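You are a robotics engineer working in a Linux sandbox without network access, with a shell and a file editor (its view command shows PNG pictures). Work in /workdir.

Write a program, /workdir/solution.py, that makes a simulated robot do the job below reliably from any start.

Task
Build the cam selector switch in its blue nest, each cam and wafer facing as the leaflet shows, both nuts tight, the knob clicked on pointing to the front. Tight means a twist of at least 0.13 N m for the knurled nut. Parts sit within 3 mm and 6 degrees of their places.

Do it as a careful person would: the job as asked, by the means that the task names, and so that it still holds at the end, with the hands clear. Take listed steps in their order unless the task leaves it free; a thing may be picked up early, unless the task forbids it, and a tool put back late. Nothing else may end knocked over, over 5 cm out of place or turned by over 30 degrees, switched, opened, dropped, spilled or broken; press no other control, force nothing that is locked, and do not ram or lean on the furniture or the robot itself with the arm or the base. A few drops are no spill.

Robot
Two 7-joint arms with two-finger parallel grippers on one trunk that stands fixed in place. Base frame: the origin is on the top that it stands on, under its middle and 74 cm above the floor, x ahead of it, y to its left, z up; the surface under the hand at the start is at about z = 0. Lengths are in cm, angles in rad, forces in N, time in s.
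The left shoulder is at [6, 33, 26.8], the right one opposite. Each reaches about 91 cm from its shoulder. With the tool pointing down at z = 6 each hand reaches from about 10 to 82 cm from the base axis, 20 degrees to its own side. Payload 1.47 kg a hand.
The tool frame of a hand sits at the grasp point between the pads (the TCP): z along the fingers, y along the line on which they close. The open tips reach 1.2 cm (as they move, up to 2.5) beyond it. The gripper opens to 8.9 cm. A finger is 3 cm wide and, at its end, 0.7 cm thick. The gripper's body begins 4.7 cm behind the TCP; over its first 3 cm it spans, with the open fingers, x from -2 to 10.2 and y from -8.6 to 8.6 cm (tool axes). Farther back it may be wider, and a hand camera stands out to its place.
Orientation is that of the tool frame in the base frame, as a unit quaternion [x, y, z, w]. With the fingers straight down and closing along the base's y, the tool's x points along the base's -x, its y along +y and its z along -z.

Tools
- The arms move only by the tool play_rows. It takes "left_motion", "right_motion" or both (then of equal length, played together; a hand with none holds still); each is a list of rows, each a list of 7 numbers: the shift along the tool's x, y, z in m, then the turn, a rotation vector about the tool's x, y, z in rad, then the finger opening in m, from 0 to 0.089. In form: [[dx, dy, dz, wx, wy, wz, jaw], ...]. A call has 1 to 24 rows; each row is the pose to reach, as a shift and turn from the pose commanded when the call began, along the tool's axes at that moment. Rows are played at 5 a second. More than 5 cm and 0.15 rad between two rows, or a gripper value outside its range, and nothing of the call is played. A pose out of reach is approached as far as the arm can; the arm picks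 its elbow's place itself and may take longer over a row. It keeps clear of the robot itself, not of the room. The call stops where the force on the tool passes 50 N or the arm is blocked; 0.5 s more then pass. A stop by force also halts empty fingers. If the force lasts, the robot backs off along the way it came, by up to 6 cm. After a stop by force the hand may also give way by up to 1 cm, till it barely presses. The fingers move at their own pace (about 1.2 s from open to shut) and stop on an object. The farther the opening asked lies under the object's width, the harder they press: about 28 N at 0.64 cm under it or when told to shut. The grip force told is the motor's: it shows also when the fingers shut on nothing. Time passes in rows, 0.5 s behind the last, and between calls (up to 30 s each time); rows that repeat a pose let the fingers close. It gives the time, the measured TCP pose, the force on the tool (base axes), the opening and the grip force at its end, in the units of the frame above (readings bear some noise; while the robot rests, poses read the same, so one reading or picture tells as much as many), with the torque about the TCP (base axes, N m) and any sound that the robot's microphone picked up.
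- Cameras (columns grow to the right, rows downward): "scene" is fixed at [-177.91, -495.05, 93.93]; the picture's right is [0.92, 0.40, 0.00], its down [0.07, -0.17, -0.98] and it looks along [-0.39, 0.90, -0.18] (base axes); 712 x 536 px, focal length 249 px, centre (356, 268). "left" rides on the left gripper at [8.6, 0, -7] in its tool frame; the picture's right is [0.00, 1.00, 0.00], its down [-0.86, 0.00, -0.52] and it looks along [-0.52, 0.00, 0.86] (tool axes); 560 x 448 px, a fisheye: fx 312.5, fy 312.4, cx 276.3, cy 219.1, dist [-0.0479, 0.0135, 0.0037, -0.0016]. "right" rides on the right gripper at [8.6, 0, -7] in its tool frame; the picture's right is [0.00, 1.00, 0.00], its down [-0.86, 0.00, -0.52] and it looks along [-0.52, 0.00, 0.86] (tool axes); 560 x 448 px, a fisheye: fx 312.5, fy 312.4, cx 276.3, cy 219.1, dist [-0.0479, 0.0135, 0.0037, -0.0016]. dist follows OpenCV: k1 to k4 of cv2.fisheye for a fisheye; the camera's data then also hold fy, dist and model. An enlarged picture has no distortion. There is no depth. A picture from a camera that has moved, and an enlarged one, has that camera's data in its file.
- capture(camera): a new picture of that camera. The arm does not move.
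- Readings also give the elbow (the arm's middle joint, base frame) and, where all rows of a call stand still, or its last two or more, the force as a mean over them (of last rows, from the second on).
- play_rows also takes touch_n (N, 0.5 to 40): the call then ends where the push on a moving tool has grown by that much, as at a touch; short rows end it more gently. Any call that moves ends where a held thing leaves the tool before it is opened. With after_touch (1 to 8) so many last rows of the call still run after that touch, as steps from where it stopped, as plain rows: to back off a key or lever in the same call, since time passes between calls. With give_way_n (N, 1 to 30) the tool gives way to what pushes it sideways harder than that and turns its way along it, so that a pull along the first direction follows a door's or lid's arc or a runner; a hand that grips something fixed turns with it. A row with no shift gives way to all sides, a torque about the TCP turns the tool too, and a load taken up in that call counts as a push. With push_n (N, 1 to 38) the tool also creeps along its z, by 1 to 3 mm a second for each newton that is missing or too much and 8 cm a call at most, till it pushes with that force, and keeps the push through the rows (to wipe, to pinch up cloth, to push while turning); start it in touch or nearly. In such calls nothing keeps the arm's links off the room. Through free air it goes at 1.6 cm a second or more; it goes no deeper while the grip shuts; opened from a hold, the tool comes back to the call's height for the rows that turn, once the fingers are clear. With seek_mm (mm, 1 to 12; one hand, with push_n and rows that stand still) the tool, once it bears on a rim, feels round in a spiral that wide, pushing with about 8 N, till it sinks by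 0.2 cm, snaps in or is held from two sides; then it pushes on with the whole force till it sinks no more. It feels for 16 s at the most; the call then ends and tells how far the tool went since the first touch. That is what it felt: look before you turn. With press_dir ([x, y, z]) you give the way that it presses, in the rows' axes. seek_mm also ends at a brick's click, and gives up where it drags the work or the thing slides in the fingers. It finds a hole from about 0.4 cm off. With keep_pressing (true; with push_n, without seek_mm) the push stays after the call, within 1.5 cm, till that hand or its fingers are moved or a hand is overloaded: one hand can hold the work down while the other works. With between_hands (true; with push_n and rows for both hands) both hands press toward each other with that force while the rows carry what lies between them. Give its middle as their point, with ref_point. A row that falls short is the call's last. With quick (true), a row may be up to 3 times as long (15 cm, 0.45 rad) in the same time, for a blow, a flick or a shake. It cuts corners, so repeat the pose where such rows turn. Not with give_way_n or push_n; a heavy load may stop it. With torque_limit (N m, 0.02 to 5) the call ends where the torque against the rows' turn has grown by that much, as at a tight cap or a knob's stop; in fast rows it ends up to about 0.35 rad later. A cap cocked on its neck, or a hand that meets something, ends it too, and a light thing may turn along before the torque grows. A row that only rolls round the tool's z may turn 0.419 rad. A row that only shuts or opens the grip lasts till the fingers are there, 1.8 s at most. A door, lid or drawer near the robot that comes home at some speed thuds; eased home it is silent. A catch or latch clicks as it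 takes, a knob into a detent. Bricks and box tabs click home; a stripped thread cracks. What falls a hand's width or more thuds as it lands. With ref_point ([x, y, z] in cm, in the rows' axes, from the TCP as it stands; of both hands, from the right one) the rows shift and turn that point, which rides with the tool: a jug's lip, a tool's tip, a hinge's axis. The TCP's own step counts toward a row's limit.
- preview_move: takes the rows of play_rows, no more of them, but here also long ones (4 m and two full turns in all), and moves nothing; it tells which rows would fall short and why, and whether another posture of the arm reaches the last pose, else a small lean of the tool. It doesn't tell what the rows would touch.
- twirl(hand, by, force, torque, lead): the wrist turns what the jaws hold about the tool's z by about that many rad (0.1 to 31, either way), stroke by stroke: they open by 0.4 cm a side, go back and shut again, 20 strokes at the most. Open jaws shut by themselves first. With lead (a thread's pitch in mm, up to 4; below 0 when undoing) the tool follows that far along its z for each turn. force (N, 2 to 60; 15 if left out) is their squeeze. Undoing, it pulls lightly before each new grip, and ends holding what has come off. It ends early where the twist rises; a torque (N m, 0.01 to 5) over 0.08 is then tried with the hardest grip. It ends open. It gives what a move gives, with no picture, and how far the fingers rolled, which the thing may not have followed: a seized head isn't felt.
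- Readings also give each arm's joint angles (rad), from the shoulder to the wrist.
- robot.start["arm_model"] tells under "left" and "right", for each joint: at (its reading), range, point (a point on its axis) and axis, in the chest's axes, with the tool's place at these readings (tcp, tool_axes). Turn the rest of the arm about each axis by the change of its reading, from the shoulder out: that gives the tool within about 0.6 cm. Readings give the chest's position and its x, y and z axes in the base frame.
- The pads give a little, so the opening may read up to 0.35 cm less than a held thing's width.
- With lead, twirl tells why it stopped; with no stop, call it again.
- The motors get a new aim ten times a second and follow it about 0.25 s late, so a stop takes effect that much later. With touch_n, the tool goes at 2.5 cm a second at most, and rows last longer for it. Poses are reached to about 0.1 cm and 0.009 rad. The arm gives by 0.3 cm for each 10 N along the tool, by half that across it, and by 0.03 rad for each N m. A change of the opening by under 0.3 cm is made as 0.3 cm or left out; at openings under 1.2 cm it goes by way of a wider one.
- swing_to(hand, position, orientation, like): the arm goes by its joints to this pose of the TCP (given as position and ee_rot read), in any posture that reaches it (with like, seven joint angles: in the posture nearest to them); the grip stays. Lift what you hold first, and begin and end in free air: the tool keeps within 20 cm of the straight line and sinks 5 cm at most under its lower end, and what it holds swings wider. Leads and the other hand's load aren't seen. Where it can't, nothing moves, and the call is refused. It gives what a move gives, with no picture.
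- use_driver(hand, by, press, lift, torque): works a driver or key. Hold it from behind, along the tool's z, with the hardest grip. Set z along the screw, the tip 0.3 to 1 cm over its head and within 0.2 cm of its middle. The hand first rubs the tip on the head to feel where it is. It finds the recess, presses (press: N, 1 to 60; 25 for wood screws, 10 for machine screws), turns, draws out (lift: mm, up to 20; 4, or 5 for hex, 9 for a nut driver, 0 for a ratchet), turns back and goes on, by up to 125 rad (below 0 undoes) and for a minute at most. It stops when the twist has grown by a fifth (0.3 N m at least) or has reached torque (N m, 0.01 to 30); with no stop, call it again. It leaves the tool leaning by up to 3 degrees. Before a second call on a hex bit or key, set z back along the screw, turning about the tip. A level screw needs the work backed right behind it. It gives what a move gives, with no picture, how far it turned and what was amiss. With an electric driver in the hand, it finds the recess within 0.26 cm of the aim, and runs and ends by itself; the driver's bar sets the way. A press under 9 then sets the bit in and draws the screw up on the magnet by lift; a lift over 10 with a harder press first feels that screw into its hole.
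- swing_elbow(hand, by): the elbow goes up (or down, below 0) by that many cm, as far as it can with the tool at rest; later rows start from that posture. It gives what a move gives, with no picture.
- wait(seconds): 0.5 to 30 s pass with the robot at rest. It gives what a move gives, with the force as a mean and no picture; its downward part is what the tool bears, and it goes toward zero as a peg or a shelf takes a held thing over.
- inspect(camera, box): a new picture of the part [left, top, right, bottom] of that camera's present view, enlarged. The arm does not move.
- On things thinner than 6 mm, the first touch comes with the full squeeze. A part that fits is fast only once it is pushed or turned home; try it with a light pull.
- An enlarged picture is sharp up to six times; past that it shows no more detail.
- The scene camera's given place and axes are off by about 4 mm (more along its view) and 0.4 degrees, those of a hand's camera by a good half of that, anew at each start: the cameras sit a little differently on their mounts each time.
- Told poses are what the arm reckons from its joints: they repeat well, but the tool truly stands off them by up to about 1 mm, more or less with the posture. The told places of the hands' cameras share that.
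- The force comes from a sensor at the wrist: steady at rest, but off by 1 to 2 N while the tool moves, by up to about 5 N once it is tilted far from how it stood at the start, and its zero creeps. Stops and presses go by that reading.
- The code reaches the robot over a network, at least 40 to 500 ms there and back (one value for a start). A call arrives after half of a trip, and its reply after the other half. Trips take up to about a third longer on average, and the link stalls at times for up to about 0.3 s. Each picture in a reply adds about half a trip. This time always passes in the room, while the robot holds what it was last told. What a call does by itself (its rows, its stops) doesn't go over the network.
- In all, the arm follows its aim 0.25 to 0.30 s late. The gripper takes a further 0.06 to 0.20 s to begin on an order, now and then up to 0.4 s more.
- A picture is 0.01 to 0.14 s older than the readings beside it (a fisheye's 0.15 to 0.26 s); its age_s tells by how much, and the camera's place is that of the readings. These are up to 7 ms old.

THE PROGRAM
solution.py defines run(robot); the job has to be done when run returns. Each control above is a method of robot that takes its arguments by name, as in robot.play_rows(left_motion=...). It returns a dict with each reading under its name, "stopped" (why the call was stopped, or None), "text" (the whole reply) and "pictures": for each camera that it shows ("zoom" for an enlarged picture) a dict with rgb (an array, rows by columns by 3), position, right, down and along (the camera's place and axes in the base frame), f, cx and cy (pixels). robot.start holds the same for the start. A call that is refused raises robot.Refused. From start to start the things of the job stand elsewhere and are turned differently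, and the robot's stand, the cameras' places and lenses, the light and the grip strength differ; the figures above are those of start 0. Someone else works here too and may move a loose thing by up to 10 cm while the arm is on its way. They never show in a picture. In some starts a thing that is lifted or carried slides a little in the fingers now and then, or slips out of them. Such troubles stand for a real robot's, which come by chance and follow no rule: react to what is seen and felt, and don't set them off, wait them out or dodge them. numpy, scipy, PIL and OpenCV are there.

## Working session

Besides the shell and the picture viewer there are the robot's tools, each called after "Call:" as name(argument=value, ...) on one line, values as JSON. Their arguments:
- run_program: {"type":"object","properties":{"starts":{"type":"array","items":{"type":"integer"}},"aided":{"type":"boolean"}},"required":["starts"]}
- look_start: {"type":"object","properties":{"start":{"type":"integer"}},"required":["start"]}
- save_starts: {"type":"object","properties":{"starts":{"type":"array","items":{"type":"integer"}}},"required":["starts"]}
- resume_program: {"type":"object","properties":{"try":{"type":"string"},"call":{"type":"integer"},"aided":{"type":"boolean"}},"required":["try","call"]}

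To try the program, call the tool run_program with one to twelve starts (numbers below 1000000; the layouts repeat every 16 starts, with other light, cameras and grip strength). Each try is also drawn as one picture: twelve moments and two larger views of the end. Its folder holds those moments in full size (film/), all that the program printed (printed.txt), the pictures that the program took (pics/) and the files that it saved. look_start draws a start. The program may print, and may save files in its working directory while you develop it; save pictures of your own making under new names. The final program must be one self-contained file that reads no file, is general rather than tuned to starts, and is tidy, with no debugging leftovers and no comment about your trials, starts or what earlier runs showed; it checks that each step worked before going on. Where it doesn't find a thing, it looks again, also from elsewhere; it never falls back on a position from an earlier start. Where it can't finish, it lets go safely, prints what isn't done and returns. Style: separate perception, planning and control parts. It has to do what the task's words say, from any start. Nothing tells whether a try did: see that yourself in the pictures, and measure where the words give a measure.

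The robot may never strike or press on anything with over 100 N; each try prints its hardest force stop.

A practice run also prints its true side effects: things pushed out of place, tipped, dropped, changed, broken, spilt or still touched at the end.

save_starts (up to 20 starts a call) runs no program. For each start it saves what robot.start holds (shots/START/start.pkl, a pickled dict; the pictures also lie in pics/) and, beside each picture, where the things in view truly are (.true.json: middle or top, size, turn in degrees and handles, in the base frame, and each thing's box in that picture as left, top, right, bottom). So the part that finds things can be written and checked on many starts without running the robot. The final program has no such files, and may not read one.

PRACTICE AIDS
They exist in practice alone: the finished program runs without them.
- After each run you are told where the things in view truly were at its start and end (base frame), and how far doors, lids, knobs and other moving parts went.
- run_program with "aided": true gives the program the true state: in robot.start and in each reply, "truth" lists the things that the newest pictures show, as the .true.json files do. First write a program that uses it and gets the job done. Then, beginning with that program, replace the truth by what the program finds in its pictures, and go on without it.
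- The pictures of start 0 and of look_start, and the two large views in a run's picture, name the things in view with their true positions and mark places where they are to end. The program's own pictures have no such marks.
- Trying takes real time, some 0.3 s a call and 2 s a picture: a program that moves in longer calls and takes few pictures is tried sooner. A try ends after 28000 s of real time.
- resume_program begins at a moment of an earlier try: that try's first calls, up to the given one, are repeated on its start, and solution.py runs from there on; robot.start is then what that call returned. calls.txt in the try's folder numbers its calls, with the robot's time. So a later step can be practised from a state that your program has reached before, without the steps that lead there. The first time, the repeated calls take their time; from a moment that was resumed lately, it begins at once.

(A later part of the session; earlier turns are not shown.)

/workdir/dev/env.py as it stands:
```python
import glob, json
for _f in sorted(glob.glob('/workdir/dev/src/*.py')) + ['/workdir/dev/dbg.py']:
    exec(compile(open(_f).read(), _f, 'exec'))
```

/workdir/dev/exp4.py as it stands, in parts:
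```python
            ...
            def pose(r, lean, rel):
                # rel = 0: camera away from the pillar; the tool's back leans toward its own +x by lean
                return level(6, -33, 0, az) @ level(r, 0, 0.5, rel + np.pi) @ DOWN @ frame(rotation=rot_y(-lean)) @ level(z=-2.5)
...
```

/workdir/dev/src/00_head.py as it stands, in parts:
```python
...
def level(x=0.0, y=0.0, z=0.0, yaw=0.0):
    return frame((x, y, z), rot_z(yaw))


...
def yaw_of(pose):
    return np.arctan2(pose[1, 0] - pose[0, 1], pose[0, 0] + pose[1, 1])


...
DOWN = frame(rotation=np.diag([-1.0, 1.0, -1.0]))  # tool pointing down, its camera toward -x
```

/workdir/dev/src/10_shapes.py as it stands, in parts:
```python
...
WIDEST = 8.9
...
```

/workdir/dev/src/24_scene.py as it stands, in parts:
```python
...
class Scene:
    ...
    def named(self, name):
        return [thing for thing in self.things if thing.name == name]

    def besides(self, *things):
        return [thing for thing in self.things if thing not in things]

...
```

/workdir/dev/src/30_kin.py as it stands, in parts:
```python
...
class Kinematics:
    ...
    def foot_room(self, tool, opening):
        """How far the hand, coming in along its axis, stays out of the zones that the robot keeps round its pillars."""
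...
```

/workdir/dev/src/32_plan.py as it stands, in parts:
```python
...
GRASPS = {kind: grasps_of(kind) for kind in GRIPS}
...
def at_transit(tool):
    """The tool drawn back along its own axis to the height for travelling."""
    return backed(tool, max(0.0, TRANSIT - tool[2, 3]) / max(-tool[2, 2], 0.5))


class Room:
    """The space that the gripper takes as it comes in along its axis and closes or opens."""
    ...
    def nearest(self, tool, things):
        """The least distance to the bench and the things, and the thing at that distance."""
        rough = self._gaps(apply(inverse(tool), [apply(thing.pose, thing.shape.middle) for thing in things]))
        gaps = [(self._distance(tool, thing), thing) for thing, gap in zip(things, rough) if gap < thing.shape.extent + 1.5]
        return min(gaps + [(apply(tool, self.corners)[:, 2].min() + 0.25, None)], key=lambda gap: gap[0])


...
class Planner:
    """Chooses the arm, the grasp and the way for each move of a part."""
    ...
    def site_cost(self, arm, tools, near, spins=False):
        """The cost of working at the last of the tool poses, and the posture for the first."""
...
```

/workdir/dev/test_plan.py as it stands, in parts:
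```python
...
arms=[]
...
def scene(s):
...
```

Call:
run_program(starts=[49,50,51,52,53,54,55,56,57,58,59,60])

```text
start 49: the program ran to its end; ended at 866 s after 580 calls; force stops 0; side effects: none; picture: runs/026_start49/film.png
truly, at the start (base frame, cm): oven thermostat middle [14.0, -7.8, 5.1], turned -141.0 degrees; red switch cam middle [20.7, -24.2, 0.5], turned -13.0 degrees; contact wafer middle [24.0, 7.6, 0.5], turned -95.0 degrees; yellow switch cam middle [33.4, -43.7, 0.5], turned 171.0 degrees; contact wafer middle [34.2, 6.3, 0.5], turned -101.0 degrees; blue switch cam middle [13.2, -45.5, 0.5], turned -79.0 degrees; contact wafer middle [22.1, 20.2, 0.5], turned -112.0 degrees; green switch cam middle [27.5, -41.1, 0.5], turned 52.0 degrees; contact wafer middle [37.3, 23.2, 0.5], turned -82.0 degrees; selector front plate middle [42.4, -16.9, 0.7], turned -68.0 degrees; knurled nut middle [34.5, -25.7, 0.6], turned -108.0 degrees; knurled nut middle [26.4, -35.1, 0.6], turned -128.0 degrees; selector knob middle [41.0, -53.7, 1.0], turned -118.0 degrees; selector switch leaflet middle [59.8, -20.7, 13.3], turned -94.0 degrees
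truly, at the end (base frame, cm): oven thermostat middle [30.7, -13.0, 6.3], turned -92.0 degrees; red switch cam middle [30.2, -13.0, 4.6], turned 178.0 degrees; contact wafer middle [30.0, -13.0, 5.7], turned -92.0 degrees; contact wafer middle [30.0, -12.9, 4.6], turned -92.0 degrees; contact wafer middle [30.0, -13.0, 6.8], turned -92.0 degrees; contact wafer middle [30.0, -13.0, 7.9], turned -92.0 degrees; selector front plate middle [30.5, -13.0, 9.2], turned -92.0 degrees; knurled nut middle [30.6, -9.7, 9.3], turned -38.0 degrees; knurled nut middle [30.4, -16.3, 9.3], turned -63.0 degrees; selector knob middle [30.5, -13.0, 11.1], turned -92.0 degrees
DBG slid base [-0.021 -0.026 -0.565 -0.005  0.001  0.002] 0.97
DBG base seated 140 s
DBG red cam seated 179 s
Trying again: the wafer is not where it was seen.
DBG wafer seated 235 s
DBG yellow cam seated 274 s
DBG wafer seated 308 s
DBG blue cam seated 365 s
DBG wafer seated 399 s
DBG green cam seated 431 s
DBG slid wafer [-0.01   0.006 -0.469 -0.002 -0.006 -0.003] 0.99
DBG wafer seated 467 s
DBG plate seated 498 s
DBG tight 11 [0.16 0.17 0.19 0.2 ]
DBG nut seated 610 s
DBG tight 7 [0.15 0.16 0.19 0.21]
DBG nut seated 755 s
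DBG caught knob
DBG caught knob
DBG caught knob
Trying again: the knob did not go on.
DBG slipped knob [34.720 -33.180 6.220 | yaw 131.69 tilt -0.72 0.07] t 797
Trying again: the knob slipped out of the fingers.
DBG pressed [-4.7  8.3 19.5] True
DBG knob seated 859 s
The switch is built.

start 50: the program ran to its end; ended at 264 s after 190 calls; force stops 0; side effects: none; picture: runs/026_start50/film.png
truly, at the start (base frame, cm): oven thermostat middle [30.6, -2.1, 5.1], turned 80.0 degrees; red switch cam middle [15.1, -32.4, 0.5], turned -84.0 degrees; contact wafer middle [13.4, 4.2, 0.5], turned -171.0 degrees; yellow switch cam middle [37.8, -41.4, 0.5], turned 5.0 degrees; contact wafer middle [32.7, 11.6, 0.5], turned -115.0 degrees; blue switch cam middle [16.9, -38.4, 0.5], turned -56.0 degrees; contact wafer middle [18.8, 19.9, 0.5], turned -107.0 degrees; green switch cam middle [19.8, -44.0, 0.5], turned -82.0 degrees; contact wafer middle [51.3, 22.1, 0.5], turned -49.0 degrees; selector front plate middle [14.4, -17.0, 0.7], turned -105.0 degrees; knurled nut middle [42.7, -26.8, 0.6], turned -58.0 degrees; knurled nut middle [35.9, -33.7, 0.6], turned -64.0 degrees; selector knob middle [18.3, -62.0, 1.0], turned 64.0 degrees; selector switch leaflet middle [60.1, -24.7, 13.3], turned -92.0 degrees
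truly, at the end (base frame, cm): oven thermostat middle [30.7, -18.1, 6.3], turned -90.0 degrees; red switch cam middle [15.1, -32.4, 0.5], turned -84.0 degrees; contact wafer middle [13.4, 4.2, 0.5], turned -171.0 degrees; yellow switch cam middle [37.8, -41.4, 0.5], turned 5.0 degrees; contact wafer middle [32.7, 11.6, 0.5], turned -115.0 degrees; blue switch cam middle [16.9, -38.4, 0.5], turned -56.0 degrees; contact wafer middle [18.8, 19.9, 0.5], turned -107.0 degrees; green switch cam middle [19.8, -44.0, 0.5], turned -82.0 degrees; contact wafer middle [51.3, 22.1, 0.5], turned -49.0 degrees; selector front plate middle [14.4, -17.0, 0.7], turned -105.0 degrees; knurled nut middle [42.7, -26.8, 0.6], turned -58.0 degrees; knurled nut middle [35.9, -33.7, 0.6], turned -64.0 degrees; selector knob middle [18.3, -62.0, 1.0], turned 64.0 degrees
DBG base seated 139 s
Trying again: the right arm does not get down to the red cam.
Trying again: the right arm did not get to the red cam.
Trying again: the red cam is out of reach.
Trying again: the red cam is out of reach.
Trying again: the red cam is out of reach.
Trying again: the red cam is out of reach.
Trying again: the red cam is out of reach.
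Trying again: the red cam is out of reach.
Trying again: the red cam is out of reach.
Trying again: the red cam is out of reach.
Trying again: the red cam is out of reach.
Trying again: the red cam is out of reach.
Not finished: the red cam could not be built in. Still to go on: red cam, wafer, yellow cam, wafer, blue cam, wafer, green cam, wafer, plate, nut, nut, knob.

start 51: the program ran to its end; ended at 868 s after 568 calls; force stops 0; side effects: none; picture: runs/026_start51/film.png
truly, at the start (base frame, cm): oven thermostat middle [18.5, -6.3, 5.1], turned 55.0 degrees; red switch cam middle [14.4, -28.1, 0.5], turned -38.0 degrees; contact wafer middle [19.1, 6.0, 0.5], turned 117.0 degrees; yellow switch cam middle [40.5, -43.1, 0.5], turned -36.0 degrees; contact wafer middle [30.8, 10.0, 0.5], turned -102.0 degrees; blue switch cam middle [14.8, -35.6, 0.5], turned 83.0 degrees; contact wafer middle [13.7, 18.3, 0.5], turned 51.0 degrees; green switch cam middle [22.3, -39.0, 0.5], turned 104.0 degrees; contact wafer middle [53.4, 22.7, 0.5], turned -120.0 degrees; selector front plate middle [36.4, -2.7, 1.3], turned 83.0 degrees; knurled nut middle [21.7, -24.2, 0.6], turned -91.0 degrees; knurled nut middle [29.6, -32.0, 0.6], turned -127.0 degrees; selector knob middle [41.4, -49.9, 1.0], turned 76.0 degrees; selector switch leaflet middle [59.2, -23.2, 13.3], turned -84.0 degrees
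truly, at the end (base frame, cm): oven thermostat middle [30.7, -13.0, 6.3], turned -92.0 degrees; red switch cam middle [30.2, -13.0, 4.6], turned 178.0 degrees; contact wafer middle [30.0, -13.0, 4.6], turned -93.0 degrees; yellow switch cam middle [30.5, -12.6, 5.7], turned 88.0 degrees; contact wafer middle [30.0, -12.9, 5.7], turned -92.0 degrees; blue switch cam middle [30.8, -13.0, 6.7], turned -2.0 degrees; contact wafer middle [30.0, -12.9, 6.8], turned -92.0 degrees; green switch cam middle [30.5, -13.3, 7.8], turned -92.0 degrees; contact wafer middle [30.0, -12.9, 7.9], turned -92.0 degrees; selector front plate middle [30.5, -13.0, 9.2], turned 88.0 degrees; knurled nut middle [30.4, -16.3, 9.3], turned -115.0 degrees; knurled nut middle [30.6, -9.7, 9.3], turned -145.0 degrees; selector knob middle [30.5, -13.0, 11.1], turned -93.0 degrees
DBG base seated 143 s
DBG red cam seated 218 s
DBG wafer seated 257 s
DBG yellow cam seated 291 s
DBG wafer seated 325 s
DBG blue cam seated 379 s
DBG wafer seated 419 s
DBG green cam seated 476 s
DBG wafer seated 517 s
DBG plate seated 549 s
DBG tight 11 [0.17 0.17 0.19 0.2 ]
DBG nut seated 666 s
DBG tight 10 [0.17 0.17 0.2  0.24]
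DBG nut seated 812 s
DBG pressed [-8.7 -8.9 26.7] True
DBG knob seated 862 s
The switch is built.

start 52: the program ran to its end; ended at 1277 s after 768 calls; force stops 0; side effects: none; picture: runs/026_start52/film.png
truly, at the start (base frame, cm): oven thermostat middle [18.5, -7.3, 5.1], turned 49.0 degrees; red switch cam middle [15.1, -34.3, 0.5], turned 107.0 degrees; contact wafer middle [19.0, 8.9, 0.5], turned 58.0 degrees; yellow switch cam middle [33.5, -54.6, 0.5], turned -5.0 degrees; contact wafer middle [41.7, 5.7, 0.5], turned -79.0 degrees; blue switch cam middle [20.3, -48.8, 0.5], turned 145.0 degrees; contact wafer middle [21.9, 24.6, 0.5], turned -114.0 degrees; green switch cam middle [19.8, -32.1, 0.5], turned 102.0 degrees; contact wafer middle [36.9, 27.6, 0.5], turned -62.0 degrees; selector front plate middle [27.4, -26.1, 1.9], turned 50.0 degrees; knurled nut middle [36.3, -29.0, 0.6], turned 74.0 degrees; knurled nut middle [30.5, -36.1, 0.6], turned 133.0 degrees; selector knob middle [23.8, -55.5, 1.0], turned -108.0 degrees; selector switch leaflet middle [56.4, -30.6, 13.3], turned -105.0 degrees
truly, at the end (base frame, cm): oven thermostat middle [30.7, -18.0, 6.3], turned -92.0 degrees; contact wafer middle [30.0, -18.0, 5.7], turned -92.0 degrees; contact wafer middle [30.0, -18.0, 4.6], turned -92.0 degrees; contact wafer middle [30.0, -18.0, 6.8], turned -93.0 degrees; green switch cam middle [30.5, -18.3, 7.8], turned -92.0 degrees; contact wafer middle [30.0, -18.0, 7.9], turned -92.0 degrees; selector front plate middle [30.5, -18.0, 9.2], turned 88.0 degrees; knurled nut middle [30.6, -14.7, 9.3], turned 146.0 degrees; knurled nut middle [30.4, -21.3, 9.3], turned -162.0 degrees; selector knob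 middle [30.5, -18.0, 11.1], turned -93.0 degrees
DBG base seated 164 s
Trying again: the right arm does not get down to the red cam.
DBG slid red cam [ 0.224 -0.064  0.037  0.018  0.015  0.159] 1.00
DBG red cam seated 249 s
DBG wafer seated 291 s
DBG yellow cam seated 331 s
DBG wafer seated 373 s
DBG blue cam seated 422 s
DBG wafer seated 465 s
Trying again: the left arm did not get to the green cam.
DBG high carry green cam
DBG green cam seated 583 s
DBG wafer seated 622 s
Trying again: the plate is not where it was seen.
Trying again: the plate is not where it was seen.
DBG slipped plate [28.190 -27.370 8.020 | yaw 125.06 tilt 6.54 -11.36] t 898
Trying again: the plate slipped out of the fingers.
DBG plate seated 942 s
DBG tight 8 [0.17 0.18 0.19 0.2 ]
DBG nut seated 1070 s
DBG tight 11 [0.17 0.18 0.19 0.2 ]
DBG nut seated 1202 s
DBG high carry knob
DBG pressed [-10.9  -4.4  25.5] True
DBG knob seated 1270 s
The switch is built.

start 53: the program ran to its end; ended at 890 s after 539 calls; force stops 0; side effects: none; picture: runs/026_start53/film.png
truly, at the start (base frame, cm): oven thermostat middle [46.8, 19.5, 5.1], turned 132.0 degrees; red switch cam middle [15.9, -30.1, 0.5], turned -68.0 degrees; contact wafer middle [19.7, 12.2, 0.5], turned -113.0 degrees; yellow switch cam middle [24.8, -28.3, 0.5], turned -39.0 degrees; contact wafer middle [34.4, 25.0, 0.5], turned -101.0 degrees; blue switch cam middle [11.7, -23.9, 0.5], turned -137.0 degrees; contact wafer middle [25.8, 37.2, 0.5], turned -101.0 degrees; green switch cam middle [29.4, -22.6, 0.5], turned 37.0 degrees; contact wafer middle [45.6, 36.1, 0.5], turned -122.0 degrees; selector front plate middle [38.8, -33.6, 0.7], turned 73.0 degrees; knurled nut middle [36.8, -13.3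, 0.6], turned 35.0 degrees; knurled nut middle [41.2, -10.8, 0.6], turned -121.0 degrees; selector knob middle [38.7, -42.3, 1.0], turned 46.0 degrees; selector switch leaflet middle [56.8, -13.1, 13.3], turned -88.0 degrees
truly, at the end (base frame, cm): oven thermostat middle [30.7, -3.0, 6.3], turned -92.0 degrees; contact wafer middle [30.0, -3.0, 4.6], turned -92.0 degrees; yellow switch cam middle [30.5, -2.6, 5.7], turned 88.0 degrees; contact wafer middle [30.0, -2.9, 5.7], turned -92.0 degrees; blue switch cam middle [30.8, -3.0, 6.7], turned -2.0 degrees; contact wafer middle [30.0, -2.9, 7.9], turned -92.0 degrees; contact wafer middle [30.0, -3.0, 6.8], turned -93.0 degrees; selector front plate middle [30.5, -3.0, 9.2], turned 88.0 degrees; knurled nut middle [30.6, 0.3, 9.3], turned -75.0 degrees; knurled nut middle [30.4, -6.3, 9.3], turned 37.0 degrees; selector knob middle [30.5, -3.0, 11.1], turned -92.0 degrees
DBG base seated 148 s
DBG red cam seated 211 s
DBG wafer seated 259 s
DBG yellow cam seated 305 s
DBG wafer seated 342 s
DBG blue cam seated 405 s
DBG wafer seated 446 s
DBG green cam seated 478 s
Trying again: the wafer is not where it was seen.
DBG wafer seated 536 s
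DBG plate seated 578 s
DBG tight 13 [0.17 0.18 0.19 0.2 ]
DBG nut seated 706 s
DBG tight 7 [0.16 0.18 0.21 0.21]
DBG nut seated 831 s
DBG pressed [-6.8 -6.  19.8] True
DBG knob seated 883 s
The switch is built.

start 54: the program ran to its end; ended at 1194 s after 658 calls; force stops 0; side effects: none; picture: runs/026_start54/film.png
truly, at the start (base frame, cm): oven thermostat middle [27.5, 6.0, 5.1], turned -99.0 degrees; red switch cam middle [8.8, -25.2, 0.5], turned -56.0 degrees; contact wafer middle [12.0, 19.9, 0.5], turned -82.0 degrees; yellow switch cam middle [29.0, -41.5, 0.5], turned -95.0 degrees; contact wafer middle [26.2, 20.6, 0.5], turned -94.0 degrees; blue switch cam middle [19.5, -38.0, 0.5], turned -74.0 degrees; contact wafer middle [23.8, 31.4, 0.5], turned -83.0 degrees; green switch cam middle [21.0, -19.1, 0.5], turned -7.0 degrees; contact wafer middle [38.2, 33.7, 0.5], turned -62.0 degrees; selector front plate middle [11.3, -5.8, 0.7], turned 99.0 degrees; knurled nut middle [37.4, -10.1, 0.6], turned -76.0 degrees; knurled nut middle [33.2, -27.3, 0.6], turned -66.0 degrees; selector knob middle [16.2, -47.4, 1.0], turned -109.0 degrees; selector switch leaflet middle [52.7, -5.2, 13.3], turned -85.0 degrees
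truly, at the end (base frame, cm): oven thermostat middle [25.7, -8.0, 6.3], turned -92.0 degrees; contact wafer middle [25.0, -8.0, 5.7], turned -92.0 degrees; yellow switch cam middle [25.5, -7.6, 5.7], turned 89.0 degrees; contact wafer middle [25.0, -8.0, 4.6], turned -92.0 degrees; blue switch cam middle [25.9, -8.0, 6.7], turned -2.0 degrees; contact wafer middle [25.0, -7.9, 6.8], turned -92.0 degrees; green switch cam middle [25.5, -8.3, 7.8], turned -92.0 degrees; contact wafer middle [25.0, -8.0, 7.9], turned -92.0 degrees; selector front plate middle [25.5, -8.0, 9.2], turned 88.0 degrees; knurled nut middle [25.6, -4.7, 9.3], turned -94.0 degrees; knurled nut middle [25.4, -11.3, 9.3], turned 1.0 degrees; selector knob middle [25.5, -8.0, 11.1], turned -92.0 degrees
DBG base seated 167 s
DBG high carry red cam
DBG red cam seated 278 s
DBG wafer seated 323 s
DBG slipped yellow cam [26.720 -20.010 9.680 | yaw -126.92 tilt 3.33 4.61] t 348
Trying again: the yellow cam slipped out of the fingers.
DBG yellow cam seated 406 s
DBG wafer seated 460 s
DBG blue cam seated 531 s
Trying again: the right arm did not get to the nest.
DBG slipped wafer [27.130 16.490 5.020 | yaw -175.75 tilt 5.71 0.44] t 556
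Trying again: the wafer slipped out of the fingers.
DBG wafer seated 611 s
DBG green cam seated 703 s
DBG wafer seated 746 s
DBG slipped plate [15.400 -6.470 11.740 | yaw -173.23 tilt -0.11 -0.01] t 767
Trying again: the plate slipped out of the fingers.
DBG plate seated 818 s
DBG tight 12 [0.16 0.17 0.19 0.21]
DBG nut seated 954 s
DBG tight 10 [0.18 0.18 0.19 0.22]
DBG nut seated 1092 s
DBG pressed [-7.8 -9.3 29.1] True
DBG knob seated 1187 s
The switch is built.

start 55: the program ran to its end; ended at 1080 s after 573 calls; force stops 0; side effects: none; picture: runs/026_start55/film.png
truly, at the start (base frame, cm): oven thermostat middle [27.3, -1.2, 5.1], turned -120.0 degrees; red switch cam middle [19.0, -43.6, 0.5], turned -69.0 degrees; contact wafer middle [15.7, 3.9, 0.5], turned -93.0 degrees; yellow switch cam middle [36.5, -53.3, 0.5], turned -49.0 degrees; contact wafer middle [40.1, 6.7, 0.5], turned 1.0 degrees; blue switch cam middle [20.1, -50.6, 0.5], turned -66.0 degrees; contact wafer middle [27.6, 13.6, 0.5], turned -124.0 degrees; green switch cam middle [42.7, -41.2, 0.5], turned 45.0 degrees; contact wafer middle [43.4, 18.9, 0.5], turned -122.0 degrees; selector front plate middle [18.6, -59.2, 0.7], turned 52.0 degrees; knurled nut middle [30.5, -35.0, 0.6], turned -98.0 degrees; knurled nut middle [34.9, -33.1, 0.6], turned -69.0 degrees; selector knob middle [35.3, -64.6, 1.0], turned 151.0 degrees; selector switch leaflet middle [58.1, -20.7, 13.3], turned -86.0 degrees
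truly, at the end (base frame, cm): oven thermostat middle [30.7, -18.0, 6.3], turned -92.0 degrees; red switch cam middle [30.2, -18.0, 4.6], turned 178.0 degrees; contact wafer middle [30.1, -18.0, 4.6], turned -92.0 degrees; yellow switch cam middle [30.5, -17.6, 5.7], turned 88.0 degrees; contact wafer middle [30.0, -17.9, 5.7], turned -92.0 degrees; blue switch cam middle [30.8, -17.9, 6.7], turned -2.0 degrees; contact wafer middle [30.0, -18.0, 6.8], turned -92.0 degrees; green switch cam middle [30.5, -18.3, 7.8], turned -92.0 degrees; contact wafer middle [30.0, -18.0, 7.9], turned -92.0 degrees; selector front plate middle [30.5, -18.0, 9.2], turned 88.0 degrees; knurled nut middle [30.4, -21.3, 9.3], turned -116.0 degrees; knurled nut middle [30.6, -14.7, 9.3], turned 4.0 degrees; selector knob middle [30.5, -18.0, 11.1], turned -92.0 degrees
DBG base seated 167 s
DBG red cam seated 256 s
Trying again: the right arm did not get to the nest.
DBG slipped wafer [17.980 4.440 5.670 | yaw -91.13 tilt 0.33 0.16] t 282
Trying again: the wafer slipped out of the fingers.
DBG wafer seated 348 s
DBG slid yellow cam [ 0.002  0.019 -0.264 -0.009  0.028  0.   ] 0.98
DBG yellow cam seated 397 s
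DBG wafer seated 447 s
DBG blue cam seated 496 s
DBG wafer seated 546 s
DBG slid green cam [-0.037 -0.005 -0.234 -0.009  0.035  0.005] 1.00
DBG green cam seated 593 s
DBG slipped wafer [38.390 3.890 5.970 | yaw -108.80 tilt -0.03 -0.16] t 623
Trying again: the wafer slipped out of the fingers.
Trying again: the wafer is not where it was seen.
DBG wafer seated 698 s
DBG plate seated 746 s
DBG tight 9 [0.17 0.18 0.19 0.2 ]
DBG nut seated 880 s
DBG tight 7 [0.18 0.18 0.19 0.2 ]
DBG nut seated 1011 s
DBG pressed [-8.4 -5.  23.2] True
DBG knob seated 1071 s
The switch is built.

start 56: the program ran to its end; ended at 1025 s after 644 calls; force stops 0; side effects: none; picture: runs/026_start56/film.png
truly, at the start (base frame, cm): oven thermostat middle [10.0, -17.9, 5.1], turned 17.0 degrees; red switch cam middle [16.8, -39.0, 0.5], turned -55.0 degrees; contact wafer middle [13.8, 4.6, 0.5], turned -73.0 degrees; yellow switch cam middle [33.0, -40.8, 0.5], turned -22.0 degrees; contact wafer middle [28.5, 6.2, 0.5], turned -130.0 degrees; blue switch cam middle [22.2, -49.8, 0.5], turned -122.0 degrees; contact wafer middle [15.9, 15.2, 0.5], turned 163.0 degrees; green switch cam middle [35.0, -46.0, 0.5], turned 97.0 degrees; contact wafer middle [34.9, 19.9, 0.5], turned -119.0 degrees; selector front plate middle [38.1, -54.3, 0.7], turned -42.0 degrees; knurled nut middle [25.2, -29.0, 0.6], turned -153.0 degrees; knurled nut middle [33.3, -35.7, 0.6], turned -118.0 degrees; selector knob middle [25.4, -56.3, 1.0], turned -107.0 degrees; selector switch leaflet middle [51.8, -12.8, 13.3], turned -104.0 degrees
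truly, at the end (base frame, cm): oven thermostat middle [25.7, -18.0, 6.3], turned -92.0 degrees; red switch cam middle [25.1, -18.0, 4.6], turned 177.0 degrees; contact wafer middle [25.0, -17.9, 5.7], turned -92.0 degrees; yellow switch cam middle [25.5, -17.6, 5.7], turned 88.0 degrees; contact wafer middle [25.0, -17.9, 4.6], turned -92.0 degrees; contact wafer middle [25.0, -17.9, 6.8], turned -92.0 degrees; contact wafer middle [25.0, -18.0, 7.9], turned -92.0 degrees; selector front plate middle [25.5, -18.0, 9.2], turned 88.0 degrees; knurled nut middle [25.6, -14.7, 9.3], turned -83.0 degrees; knurled nut middle [25.4, -21.3, 9.3], turned -143.0 degrees; selector knob middle [25.5, -18.0, 11.1], turned -92.0 degrees
DBG base seated 184 s
DBG red cam seated 270 s
DBG slipped wafer [28.790 5.220 5.710 | yaw 50.82 tilt 0.00 0.00] t 294
Trying again: the wafer slipped out of the fingers.
DBG wafer seated 342 s
DBG yellow cam seated 385 s
Trying again: the left arm did not get to the nest.
DBG slipped wafer [27.010 5.960 5.700 | yaw 99.24 tilt 0.25 -0.06] t 415
Trying again: the wafer slipped out of the fingers.
DBG wafer seated 462 s
DBG blue cam seated 509 s
DBG slid wafer [-0.038  0.003 -0.483 -0.001  0.035 -0.004] 0.98
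DBG wafer seated 546 s
DBG green cam seated 582 s
DBG wafer seated 624 s
DBG plate seated 666 s
Trying again: the left arm did not get to the nut.
Trying again: the left arm did not get to the nut.
DBG tight 8 [0.16 0.17 0.19 0.2 ]
DBG nut seated 832 s
DBG tight 7 [0.16 0.17 0.19 0.19]
DBG nut seated 961 s
DBG high carry knob
DBG pressed [-10.7  -8.   29. ] True
DBG knob seated 1019 s
The switch is built.

start 57: the program ran to its end; ended at 894 s after 584 calls; force stops 0; side effects: none; picture: runs/026_start57/film.png
truly, at the start (base frame, cm): oven thermostat middle [11.4, -8.5, 5.1], turned 171.0 degrees; red switch cam middle [12.9, -19.8, 0.5], turned -64.0 degrees; contact wafer middle [18.1, 23.8, 0.5], turned -100.0 degrees; yellow switch cam middle [26.9, -39.2, 0.5], turned -42.0 degrees; contact wafer middle [44.2, 26.5, 0.5], turned -45.0 degrees; blue switch cam middle [21.4, -22.4, 0.5], turned -140.0 degrees; contact wafer middle [21.5, 39.3, 0.5], turned -68.0 degrees; green switch cam middle [32.7, -28.8, 0.5], turned 59.0 degrees; contact wafer middle [33.7, 41.3, 0.5], turned -78.0 degrees; selector front plate middle [30.3, -23.4, 1.7], turned -56.0 degrees; knurled nut middle [34.6, -12.4, 0.6], turned -96.0 degrees; selector knob middle [32.9, -45.2, 1.0], turned -142.0 degrees; selector switch leaflet middle [48.4, -8.2, 13.3], turned -86.0 degrees
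truly, at the end (base frame, cm): oven thermostat middle [30.7, -3.0, 6.3], turned -92.0 degrees; contact wafer middle [30.0, -3.0, 5.7], turned -92.0 degrees; contact wafer middle [30.0, -2.9, 4.6], turned -92.0 degrees; contact wafer middle [30.0, -3.0, 7.9], turned -92.0 degrees; contact wafer middle [30.0, -3.0, 6.8], turned -92.0 degrees; selector front plate middle [30.5, -3.0, 9.2], turned -92.0 degrees; knurled nut middle [30.6, 0.3, 9.3], turned -114.0 degrees; knurled nut middle [30.4, -6.3, 9.3], turned 4.0 degrees; selector knob middle [30.5, -3.0, 11.1], turned -92.0 degrees
DBG base seated 129 s
DBG red cam seated 201 s
DBG wafer seated 244 s
DBG yellow cam seated 283 s
DBG wafer seated 317 s
DBG blue cam seated 364 s
Trying again: the left arm did not get to the nest.
DBG slipped wafer [40.490 28.520 5.680 | yaw -41.58 tilt 0.19 0.17] t 386
Trying again: the wafer slipped out of the fingers.
DBG wafer seated 435 s
DBG green cam seated 471 s
DBG wafer seated 525 s
DBG plate seated 565 s
DBG tight 9 [0.16 0.17 0.19 0.2 ]
DBG nut seated 672 s
DBG tight 11 [0.17 0.18 0.19 0.2 ]
DBG nut seated 835 s
DBG pressed [-5.4 -7.1 21. ] True
DBG knob seated 887 s
The switch is built.

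start 58: the program ran to its end; ended at 1046 s after 604 calls; force stops 0; side effects: none; picture: runs/026_start58/film.png
truly, at the start (base frame, cm): oven thermostat middle [8.7, 15.8, 5.1], turned 163.0 degrees; contact wafer middle [20.9, 38.6, 0.5], turned -102.0 degrees; yellow switch cam middle [17.9, -16.7, 0.5], turned -117.0 degrees; contact wafer middle [34.5, 38.7, 0.5], turned 156.0 degrees; blue switch cam middle [25.2, -8.7, 0.5], turned -139.0 degrees; contact wafer middle [18.0, 55.3, 0.5], turned -100.0 degrees; green switch cam middle [43.2, -9.4, 0.5], turned 79.0 degrees; contact wafer middle [40.6, 60.2, 0.5], turned 94.0 degrees; selector front plate middle [41.8, 24.4, 0.7], turned -158.0 degrees; knurled nut middle [40.6, 9.3, 0.6], turned -54.0 degrees; knurled nut middle [35.8, 5.6, 0.6], turned -118.0 degrees; selector knob middle [29.1, -25.2, 1.0], turned -30.0 degrees; selector switch leaflet middle [60.7, 19.3, 13.3], turned -90.0 degrees
truly, at the end (base frame, cm): oven thermostat middle [30.7, 17.0, 6.3], turned -92.0 degrees; red switch cam middle [30.2, 17.0, 4.6], turned 178.0 degrees; contact wafer middle [30.0, 17.0, 7.9], turned -92.0 degrees; yellow switch cam middle [30.5, 17.3, 5.7], turned 88.0 degrees; contact wafer middle [30.0, 17.0, 4.6], turned -92.0 degrees; blue switch cam middle [30.8, 17.0, 6.7], turned -2.0 degrees; contact wafer middle [30.0, 17.0, 5.7], turned -92.0 degrees; green switch cam middle [30.5, 16.6, 7.8], turned -92.0 degrees; contact wafer middle [30.0, 17.0, 6.8], turned -92.0 degrees; selector front plate middle [30.5, 17.0, 9.2], turned -92.0 degrees; knurled nut middle [30.4, 13.7, 9.3], turned -164.0 degrees; knurled nut middle [30.6, 20.3, 9.3], turned -43.0 degrees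; selector knob middle [30.5, 17.0, 11.1], turned -92.0 degrees
DBG base seated 176 s
Trying again: the red cam is not where it was seen.
DBG red cam seated 240 s
DBG wafer seated 289 s
DBG yellow cam seated 329 s
DBG wafer seated 371 s
DBG blue cam seated 416 s
DBG wafer seated 466 s
DBG green cam seated 507 s
DBG wafer seated 574 s
DBG plate seated 611 s
DBG caught nut
DBG tight 9 [0.14 0.15 0.19 0.19]
DBG nut seated 748 s
DBG caught nut
DBG caught nut
DBG caught nut
Trying again: the nut did not go on.
DBG caught nut
DBG caught nut
DBG caught nut
Trying again: the nut did not go on.
DBG caught nut
DBG tight 7 [0.16 0.18 0.19 0.2 ]
DBG nut seated 983 s
DBG pressed [-11.5   7.8  32.4] True
DBG knob seated 1039 s
The switch is built.

start 59: the program ran to its end; ended at 848 s after 501 calls; force stops 0; side effects: none; picture: runs/026_start59/film.png
truly, at the start (base frame, cm): oven thermostat middle [21.1, 3.9, 5.1], turned 52.0 degrees; red switch cam middle [19.9, -35.6, 0.5], turned -77.0 degrees; contact wafer middle [21.1, 18.8, 0.5], turned -72.0 degrees; yellow switch cam middle [37.3, -47.8, 0.5], turned -5.0 degrees; contact wafer middle [38.6, 9.5, 0.5], turned -93.0 degrees; blue switch cam middle [32.0, -50.6, 0.5], turned 60.0 degrees; contact wafer middle [21.3, 32.1, 0.5], turned -21.0 degrees; green switch cam middle [27.1, -39.8, 0.5], turned 92.0 degrees; contact wafer middle [33.8, 23.3, 0.5], turned -93.0 degrees; selector front plate middle [14.5, -17.2, 0.7], turned -85.0 degrees; knurled nut middle [34.8, -25.2, 0.6], turned 81.0 degrees; knurled nut middle [39.5, -22.4, 0.6], turned -123.0 degrees; selector knob middle [27.8, -57.3, 1.0], turned 79.0 degrees; selector switch leaflet middle [57.3, -0.9, 13.3], turned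 -99.0 degrees
truly, at the end (base frame, cm): oven thermostat middle [30.7, -13.0, 6.3], turned -92.0 degrees; red switch cam middle [30.2, -12.9, 4.6], turned 178.0 degrees; contact wafer middle [30.0, -12.9, 5.7], turned -92.0 degrees; yellow switch cam middle [30.5, -12.6, 5.7], turned 88.0 degrees; contact wafer middle [30.0, -12.9, 4.6], turned -92.0 degrees; blue switch cam middle [30.8, -13.0, 6.7], turned -2.0 degrees; contact wafer middle [30.0, -13.0, 7.9], turned -92.0 degrees; green switch cam middle [30.5, -13.3, 7.8], turned -92.0 degrees; contact wafer middle [30.0, -12.9, 6.8], turned -92.0 degrees; selector front plate middle [30.5, -13.0, 9.2], turned -92.0 degrees; knurled nut middle [30.6, -9.7, 9.3], turned 149.0 degrees; knurled nut middle [30.4, -16.3, 9.3], turned -56.0 degrees; selector knob middle [30.5, -13.0, 11.1], turned -92.0 degrees
DBG base seated 153 s
DBG red cam seated 229 s
DBG wafer seated 268 s
DBG yellow cam seated 303 s
DBG wafer seated 344 s
DBG blue cam seated 384 s
DBG wafer seated 421 s
DBG green cam seated 459 s
DBG wafer seated 498 s
DBG plate seated 543 s
DBG tight 9 [0.16 0.18 0.2  0.21]
DBG nut seated 665 s
DBG tight 4 [0.14 0.15 0.19 0.19]
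DBG nut seated 782 s
DBG pressed [-9.2 -9.  28.4] True
DBG knob seated 842 s
The switch is built.

start 60: the program ran to its end; ended at 796 s after 534 calls; force stops 0; side effects: none; picture: runs/026_start60/film.png
truly, at the start (base frame, cm): oven thermostat middle [18.0, -1.3, 5.1], turned 17.0 degrees; red switch cam middle [29.0, -21.6, 0.5], turned -104.0 degrees; contact wafer middle [21.3, 22.2, 0.5], turned -99.0 degrees; yellow switch cam middle [29.3, -39.9, 0.5], turned 19.0 degrees; contact wafer middle [36.3, 16.1, 0.5], turned 40.0 degrees; blue switch cam middle [18.4, -38.6, 0.5], turned -94.0 degrees; contact wafer middle [22.1, 40.1, 0.5], turned 7.0 degrees; green switch cam middle [29.3, -32.6, 0.5], turned -7.0 degrees; contact wafer middle [33.4, 35.0, 0.5], turned -112.0 degrees; selector front plate middle [15.1, -19.1, 0.7], turned 144.0 degrees; knurled nut middle [39.5, -9.4, 0.6], turned -20.0 degrees; knurled nut middle [37.9, -17.0, 0.6], turned -75.0 degrees; selector knob middle [33.4, -46.4, 1.0], turned -115.0 degrees; selector switch leaflet middle [58.2, -10.0, 13.3], turned -96.0 degrees
truly, at the end (base frame, cm): oven thermostat middle [30.7, -3.0, 6.3], turned -92.0 degrees; contact wafer middle [30.0, -3.0, 5.7], turned -93.0 degrees; contact wafer middle [30.0, -3.0, 4.6], turned -92.0 degrees; contact wafer middle [30.0, -3.0, 7.9], turned -92.0 degrees; contact wafer middle [30.0, -2.9, 6.8], turned -92.0 degrees; selector front plate middle [30.5, -3.0, 9.2], turned 88.0 degrees; knurled nut middle [30.6, 0.3, 9.3], turned -127.0 degrees; knurled nut middle [30.4, -6.3, 9.3], turned -8.0 degrees; selector knob middle [30.5, -3.0, 11.1], turned -92.0 degrees
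DBG base seated 140 s
DBG red cam seated 178 s
DBG slid wafer [-0.023  0.011 -0.553  0.006 -0.004 -0.004] 0.98
DBG wafer seated 216 s
DBG yellow cam seated 255 s
DBG slid wafer [ 0.064  0.018 -0.335  0.005 -0.054  0.001] 0.99
DBG wafer seated 290 s
DBG blue cam seated 346 s
DBG wafer seated 385 s
DBG green cam seated 416 s
Trying again: the wafer is not where it was seen.
DBG wafer seated 486 s
DBG plate seated 520 s
DBG tight 11 [0.16 0.16 0.2  0.22]
DBG nut seated 631 s
DBG tight 5 [0.17 0.18 0.21 0.24]
DBG nut seated 739 s
DBG slid knob [-0.035 -0.088 -0.063 -0.008  0.007 -0.088] 0.92
DBG pressed [-8.8 -6.4 22.4] True
DBG knob seated 791 s
The switch is built.
```

```bash
cd /workdir; awk '/PICK red/{c++} c>=1' runs/026_start50/log.txt | cut -c1-230 | head -34
```

```text
PICK red cam right [15.069 -32.062 0.032 | yaw -80.61 tilt 0.00 0.00] hold [0.478 0.547 3.085 | yaw -105.00 tilt 8.37 31.25] lean 0.6 cost 42.1
     r t 140.9 [15.790 -89.860 25.880 | yaw 99.98 tilt -0.16 -0.01] miss [ 0.06   0.007 -0.006] F [-0.1  0.5  0.2] Mz 0.01 gap 8.88 
     l t 142.0 [30.470 -18.010 19.960 | yaw -90.65 tilt 0.33 0.16] miss [ 0.022 -0.026  0.04 ] F [-0.5 -0.5  0.1] Mz 0.0 gap 8.88 
     swing [-0.    -0.45   0.     2.3    0.     1.292  2.684] off 0.0
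     l t 144.9 [40.700 32.910 28.870 | yaw -26.13 tilt 0.14 0.09] miss [-0.1   -0.051 -0.052] F [-0.1 -0.4  0.1] Mz 0.0 gap 8.88 
     swing [-1.4    0.35   0.     1.5    0.     1.292  0.   ] off 0.08
     l t 149.5 [15.770 89.790 25.870 | yaw -99.66 tilt 0.00 0.00] miss [-0.012 -0.015  0.004] F [-0.4 -0.6  0.2] Mz -0.01 gap 8.88 
     swing [-1.33  -0.794  1.09   2.42   0.411  1.77  -0.55 ] off 0.04
     r t 151.6 [27.160 -33.590 19.970 | yaw 174.48 tilt 32.08 -2.97] miss [0.001 0.02  0.036] F [-0.4 -0.4 -0.5] Mz -0.03 gap 8.88 
     r t 153.7 [17.580 -32.690 6.020 | yaw 174.36 tilt 32.19 -3.12] miss [-0.064  0.06   0.027] F [-0.5  0.2  0.4] Mz 0.02 gap 8.88 
  lying [15.006 -32.004 0.028 | yaw -82.61 tilt 0.00 0.00] share 1.00
     snap s004_pick
     preview right hand would fall short: row 1 (row 1: the arm would meet the robot's body; short by 0.9 cm and 0.017 rad; no clear posture reaches the last pose from here; it does with the tool turned by [0.122, -0.209, -0.105] 
TROUBLE the right arm does not get down to the red cam
PICK red cam right [15.006 -32.004 0.028 | yaw -82.61 tilt 0.00 0.00] hold [0.478 0.547 3.085 | yaw -105.00 tilt 8.37 31.25] lean 0.6 cost 57.7
     r t 156.5 [27.190 -33.570 20.050 | yaw 174.36 tilt 32.19 -3.12] miss [-0.021 -0.003 -0.046] F [-0.3  0.3 -0.4] Mz 0.02 gap 8.88 
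     r t 157.5 [27.170 -33.550 20.000 | yaw 174.36 tilt 32.19 -3.12] miss [-0.011 -0.021  0.007] F [-0.5  0.3 -0.1] Mz 0.03 gap 8.88 
     swing [-1.358 -0.806  1.09   2.423  0.421  1.778 -0.55 ] off 0.06
     r t 158.3 [27.000 -33.940 19.990 | yaw 172.44 tilt 32.08 -4.32] miss [-0.044  0.011  0.042] F [-0.3  0.2  0. ] Mz 0.03 gap 8.88 
     preview right hand would fall short: row 1 (row 1: the arm would meet the robot's body; short by 0.5 cm and 0.0 rad; no clear posture reaches the last pose from here; it does with the tool turned by [0.122, -0.209, -0.105] ra
     no route [-1.306 -0.747  1.059  2.429  0.389  1.752 -0.499] [ 1.784  0.806 -2.052  2.423  0.421  1.778 -0.55 ] None
     swing [ 1.278 -0.932 -1.132  2.42  -0.435  1.792  0.75 ] off 0.08
     r t 162.1 [27.040 -33.960 20.010 | yaw 172.44 tilt 32.17 -4.32] miss [-0.02   0.026  0.002] F [ 0.1  0.2 -0.2] Mz 0.03 gap 8.88 
     preview right hand would fall short: row 1 (row 1: the arm would meet the robot's body; short by 0.5 cm and 0.0 rad; no clear posture reaches the last pose from here; it does with the tool turned by [0.122, -0.209, -0.105] ra
TROUBLE the right arm did not get to the red cam
     r t 163.7 [27.020 -33.950 20.020 | yaw 172.44 tilt 32.17 -4.32] miss [-0.043  0.018  0.005] F [ 0.2  0.  -0.2] Mz 0.01 gap 8.88 
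     swing [ 0.071 -0.733 -0.     2.539 -0.     1.336 -0.9  ] off 0.01
     r t 166.5 [32.860 -31.070 26.970 | yaw -124.46 tilt 0.05 -0.10] miss [-0.022 -0.06   0.03 ] F [-0.1  0.3  0.1] Mz 0.01 gap 8.88 
     r t 167.3 [32.850 -31.070 26.990 | yaw -124.46 tilt 0.05 -0.10] miss [-0.028 -0.068  0.01 ] F [-0.1  0.4 -0.2] Mz 0.01 gap 8.88 
     swing [ 0.071 -0.733 -0.     2.539 -0.     1.336  0.9  ] off 0.02
     r t 170.2 [32.880 -31.080 26.950 | yaw 132.35 tilt -0.05 -0.10] miss [-0.032  0.027  0.05 ] F [-0.4  0.1 -0.1] Mz 0.02 gap 8.88 
     r t 171.1 [32.880 -31.080 26.960 | yaw 132.61 tilt -0.05 -0.10] miss [-0.032  0.027  0.04 ] F [-0.5  0.2  0.1] Mz 0.01 gap 8.88 
   candidate red cam 0.77 0.93 [15.024 -32.020 -0.034 | yaw -83.10 tilt 0.00 0.00]
   candidate blue cam 0.70 0.95 [16.737 -38.170 -0.039 | yaw -52.60 tilt 0.00 0.00]
```

View /workdir/runs/026_start51/film.png

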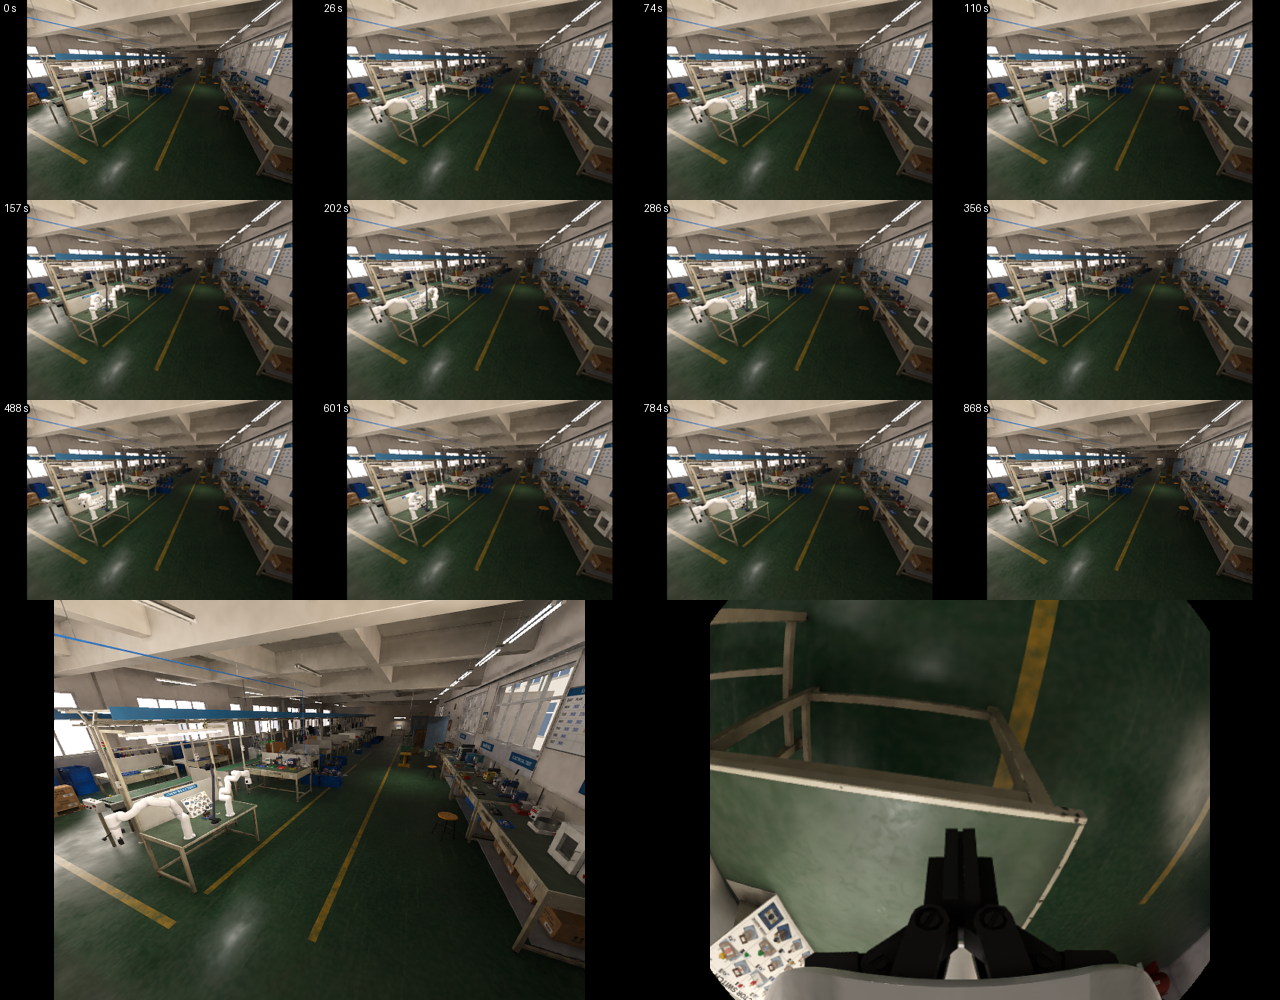

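```bash
cd /workdir; cp -r dev/src dev/src_v2; cat > /tmp/t3.py <<'EOF'
exec(open('/workdir/dev/test_plan.py').read().split("if __name__")[0])
sc=scene(2); P=Planner(sc,arms)
part=sc.named('red cam')[0]; part.pose=level(15.006,-32.004,0.028,np.radians(-82.61))
K=arms[1].kinematics
rows=[]
for g in GRASPS['cam']:
    pick=part.pose@g.hold
    room=K.foot_room(pick,WIDEST)
    if room>0:
        gap,th=Room(g.width,WIDEST).nearest(pick,sc.besides(part))
        rows.append((g.cost,g.lean,np.degrees(yaw_of(g.hold@DOWN)),room,K.foot_room(pick,7.5),K.foot_room(pick,6),K.foot_room(pick,g.opening),gap,th and th.name,[round(P.site_cost(a,[at_transit(pick),pick],a.joints)[0],1) for a in arms]))
for r in rows[:30]: print('cost %.1f lean %.1f yaw %.0f room %.2f %.2f %.2f %.2f gap %.2f %s %s'%r)
EOF
python3 /tmp/t3.py
```

```text
cost 13.8 lean -0.4 yaw 90 room 0.58 0.58 0.33 0.06 gap -1.78 pillar [inf, inf]
cost 13.8 lean 0.4 yaw -90 room 0.58 0.58 0.33 0.06 gap -0.29 blue cam [np.float64(5.9), inf]
cost 14.1 lean -0.4 yaw 90 room 0.17 0.17 -0.03 -0.30 gap -2.09 pillar [inf, inf]
cost 14.1 lean 0.4 yaw -90 room 0.17 0.17 -0.03 -0.30 gap -0.27 blue cam [np.float64(8.0), inf]
cost 15.7 lean -0.4 yaw 90 room 0.17 0.17 -0.11 -0.39 gap -2.17 pillar [inf, inf]
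cost 15.7 lean 0.4 yaw -90 room 0.17 0.17 -0.11 -0.39 gap -0.26 blue cam [inf, inf]
cost 15.9 lean -0.5 yaw 90 room 1.11 0.78 0.51 0.25 gap -0.81 pillar [inf, inf]
cost 15.9 lean 0.5 yaw -90 room 1.11 0.78 0.51 0.25 gap -0.29 blue cam [np.float64(1.3), np.float64(15.8)]
cost 15.9 lean -0.5 yaw 90 room 0.79 0.46 0.18 -0.08 gap -1.16 pillar [inf, inf]
cost 15.9 lean 0.5 yaw -90 room 0.79 0.46 0.18 -0.08 gap -0.27 blue cam [np.float64(1.2), inf]
cost 17.5 lean -0.5 yaw 90 room 0.72 0.38 0.09 -0.18 gap -1.25 pillar [inf, inf]
cost 17.5 lean 0.5 yaw -90 room 0.72 0.38 0.09 -0.18 gap -0.26 blue cam [np.float64(1.3), inf]
cost 17.7 lean 0.6 yaw -90 room 1.04 0.66 0.35 0.05 gap -0.28 blue cam [inf, np.float64(7.8)]
cost 19.3 lean 0.6 yaw -90 room 0.97 0.58 0.26 -0.04 gap -0.27 blue cam [inf, np.float64(7.8)]
cost 23.8 lean -0.4 yaw 75 room 0.14 -0.06 -0.24 -0.35 gap -1.95 pillar [inf, inf]
cost 23.8 lean 0.4 yaw -105 room 0.14 -0.06 -0.24 -0.35 gap 0.04 blue cam [inf, inf]
cost 25.9 lean -0.5 yaw 75 room 0.37 0.13 -0.04 -0.15 gap -1.04 pillar [inf, inf]
cost 25.9 lean 0.5 yaw -105 room 0.37 0.13 -0.04 -0.15 gap -0.01 blue cam [inf, inf]
cost 25.9 lean -0.5 yaw 105 room 0.21 0.01 -0.11 -0.14 gap -1.51 pillar [inf, inf]
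cost 25.9 lean 0.5 yaw -75 room 0.21 0.01 -0.11 -0.14 gap -0.10 blue cam [np.float64(0.9), inf]
cost 25.9 lean -0.5 yaw 75 room 0.03 -0.21 -0.37 -0.48 gap -1.39 pillar [inf, inf]
cost 25.9 lean 0.5 yaw -105 room 0.03 -0.21 -0.37 -0.48 gap 0.28 blue cam [inf, inf]
cost 27.7 lean 0.6 yaw -105 room 0.29 0.00 -0.20 -0.35 gap 0.02 stand [inf, np.float64(8.3)]
cost 27.7 lean 0.6 yaw -75 room 0.13 -0.12 -0.28 -0.35 gap -0.16 blue cam [np.float64(0.9), np.float64(7.9)]
cost 29.3 lean 0.6 yaw -105 room 0.22 -0.08 -0.30 -0.45 gap 0.22 stand [inf, np.float64(8.3)]
cost 29.3 lean 0.6 yaw -75 room 0.06 -0.20 -0.37 -0.45 gap -0.09 blue cam [np.float64(0.9), np.float64(7.9)]
```

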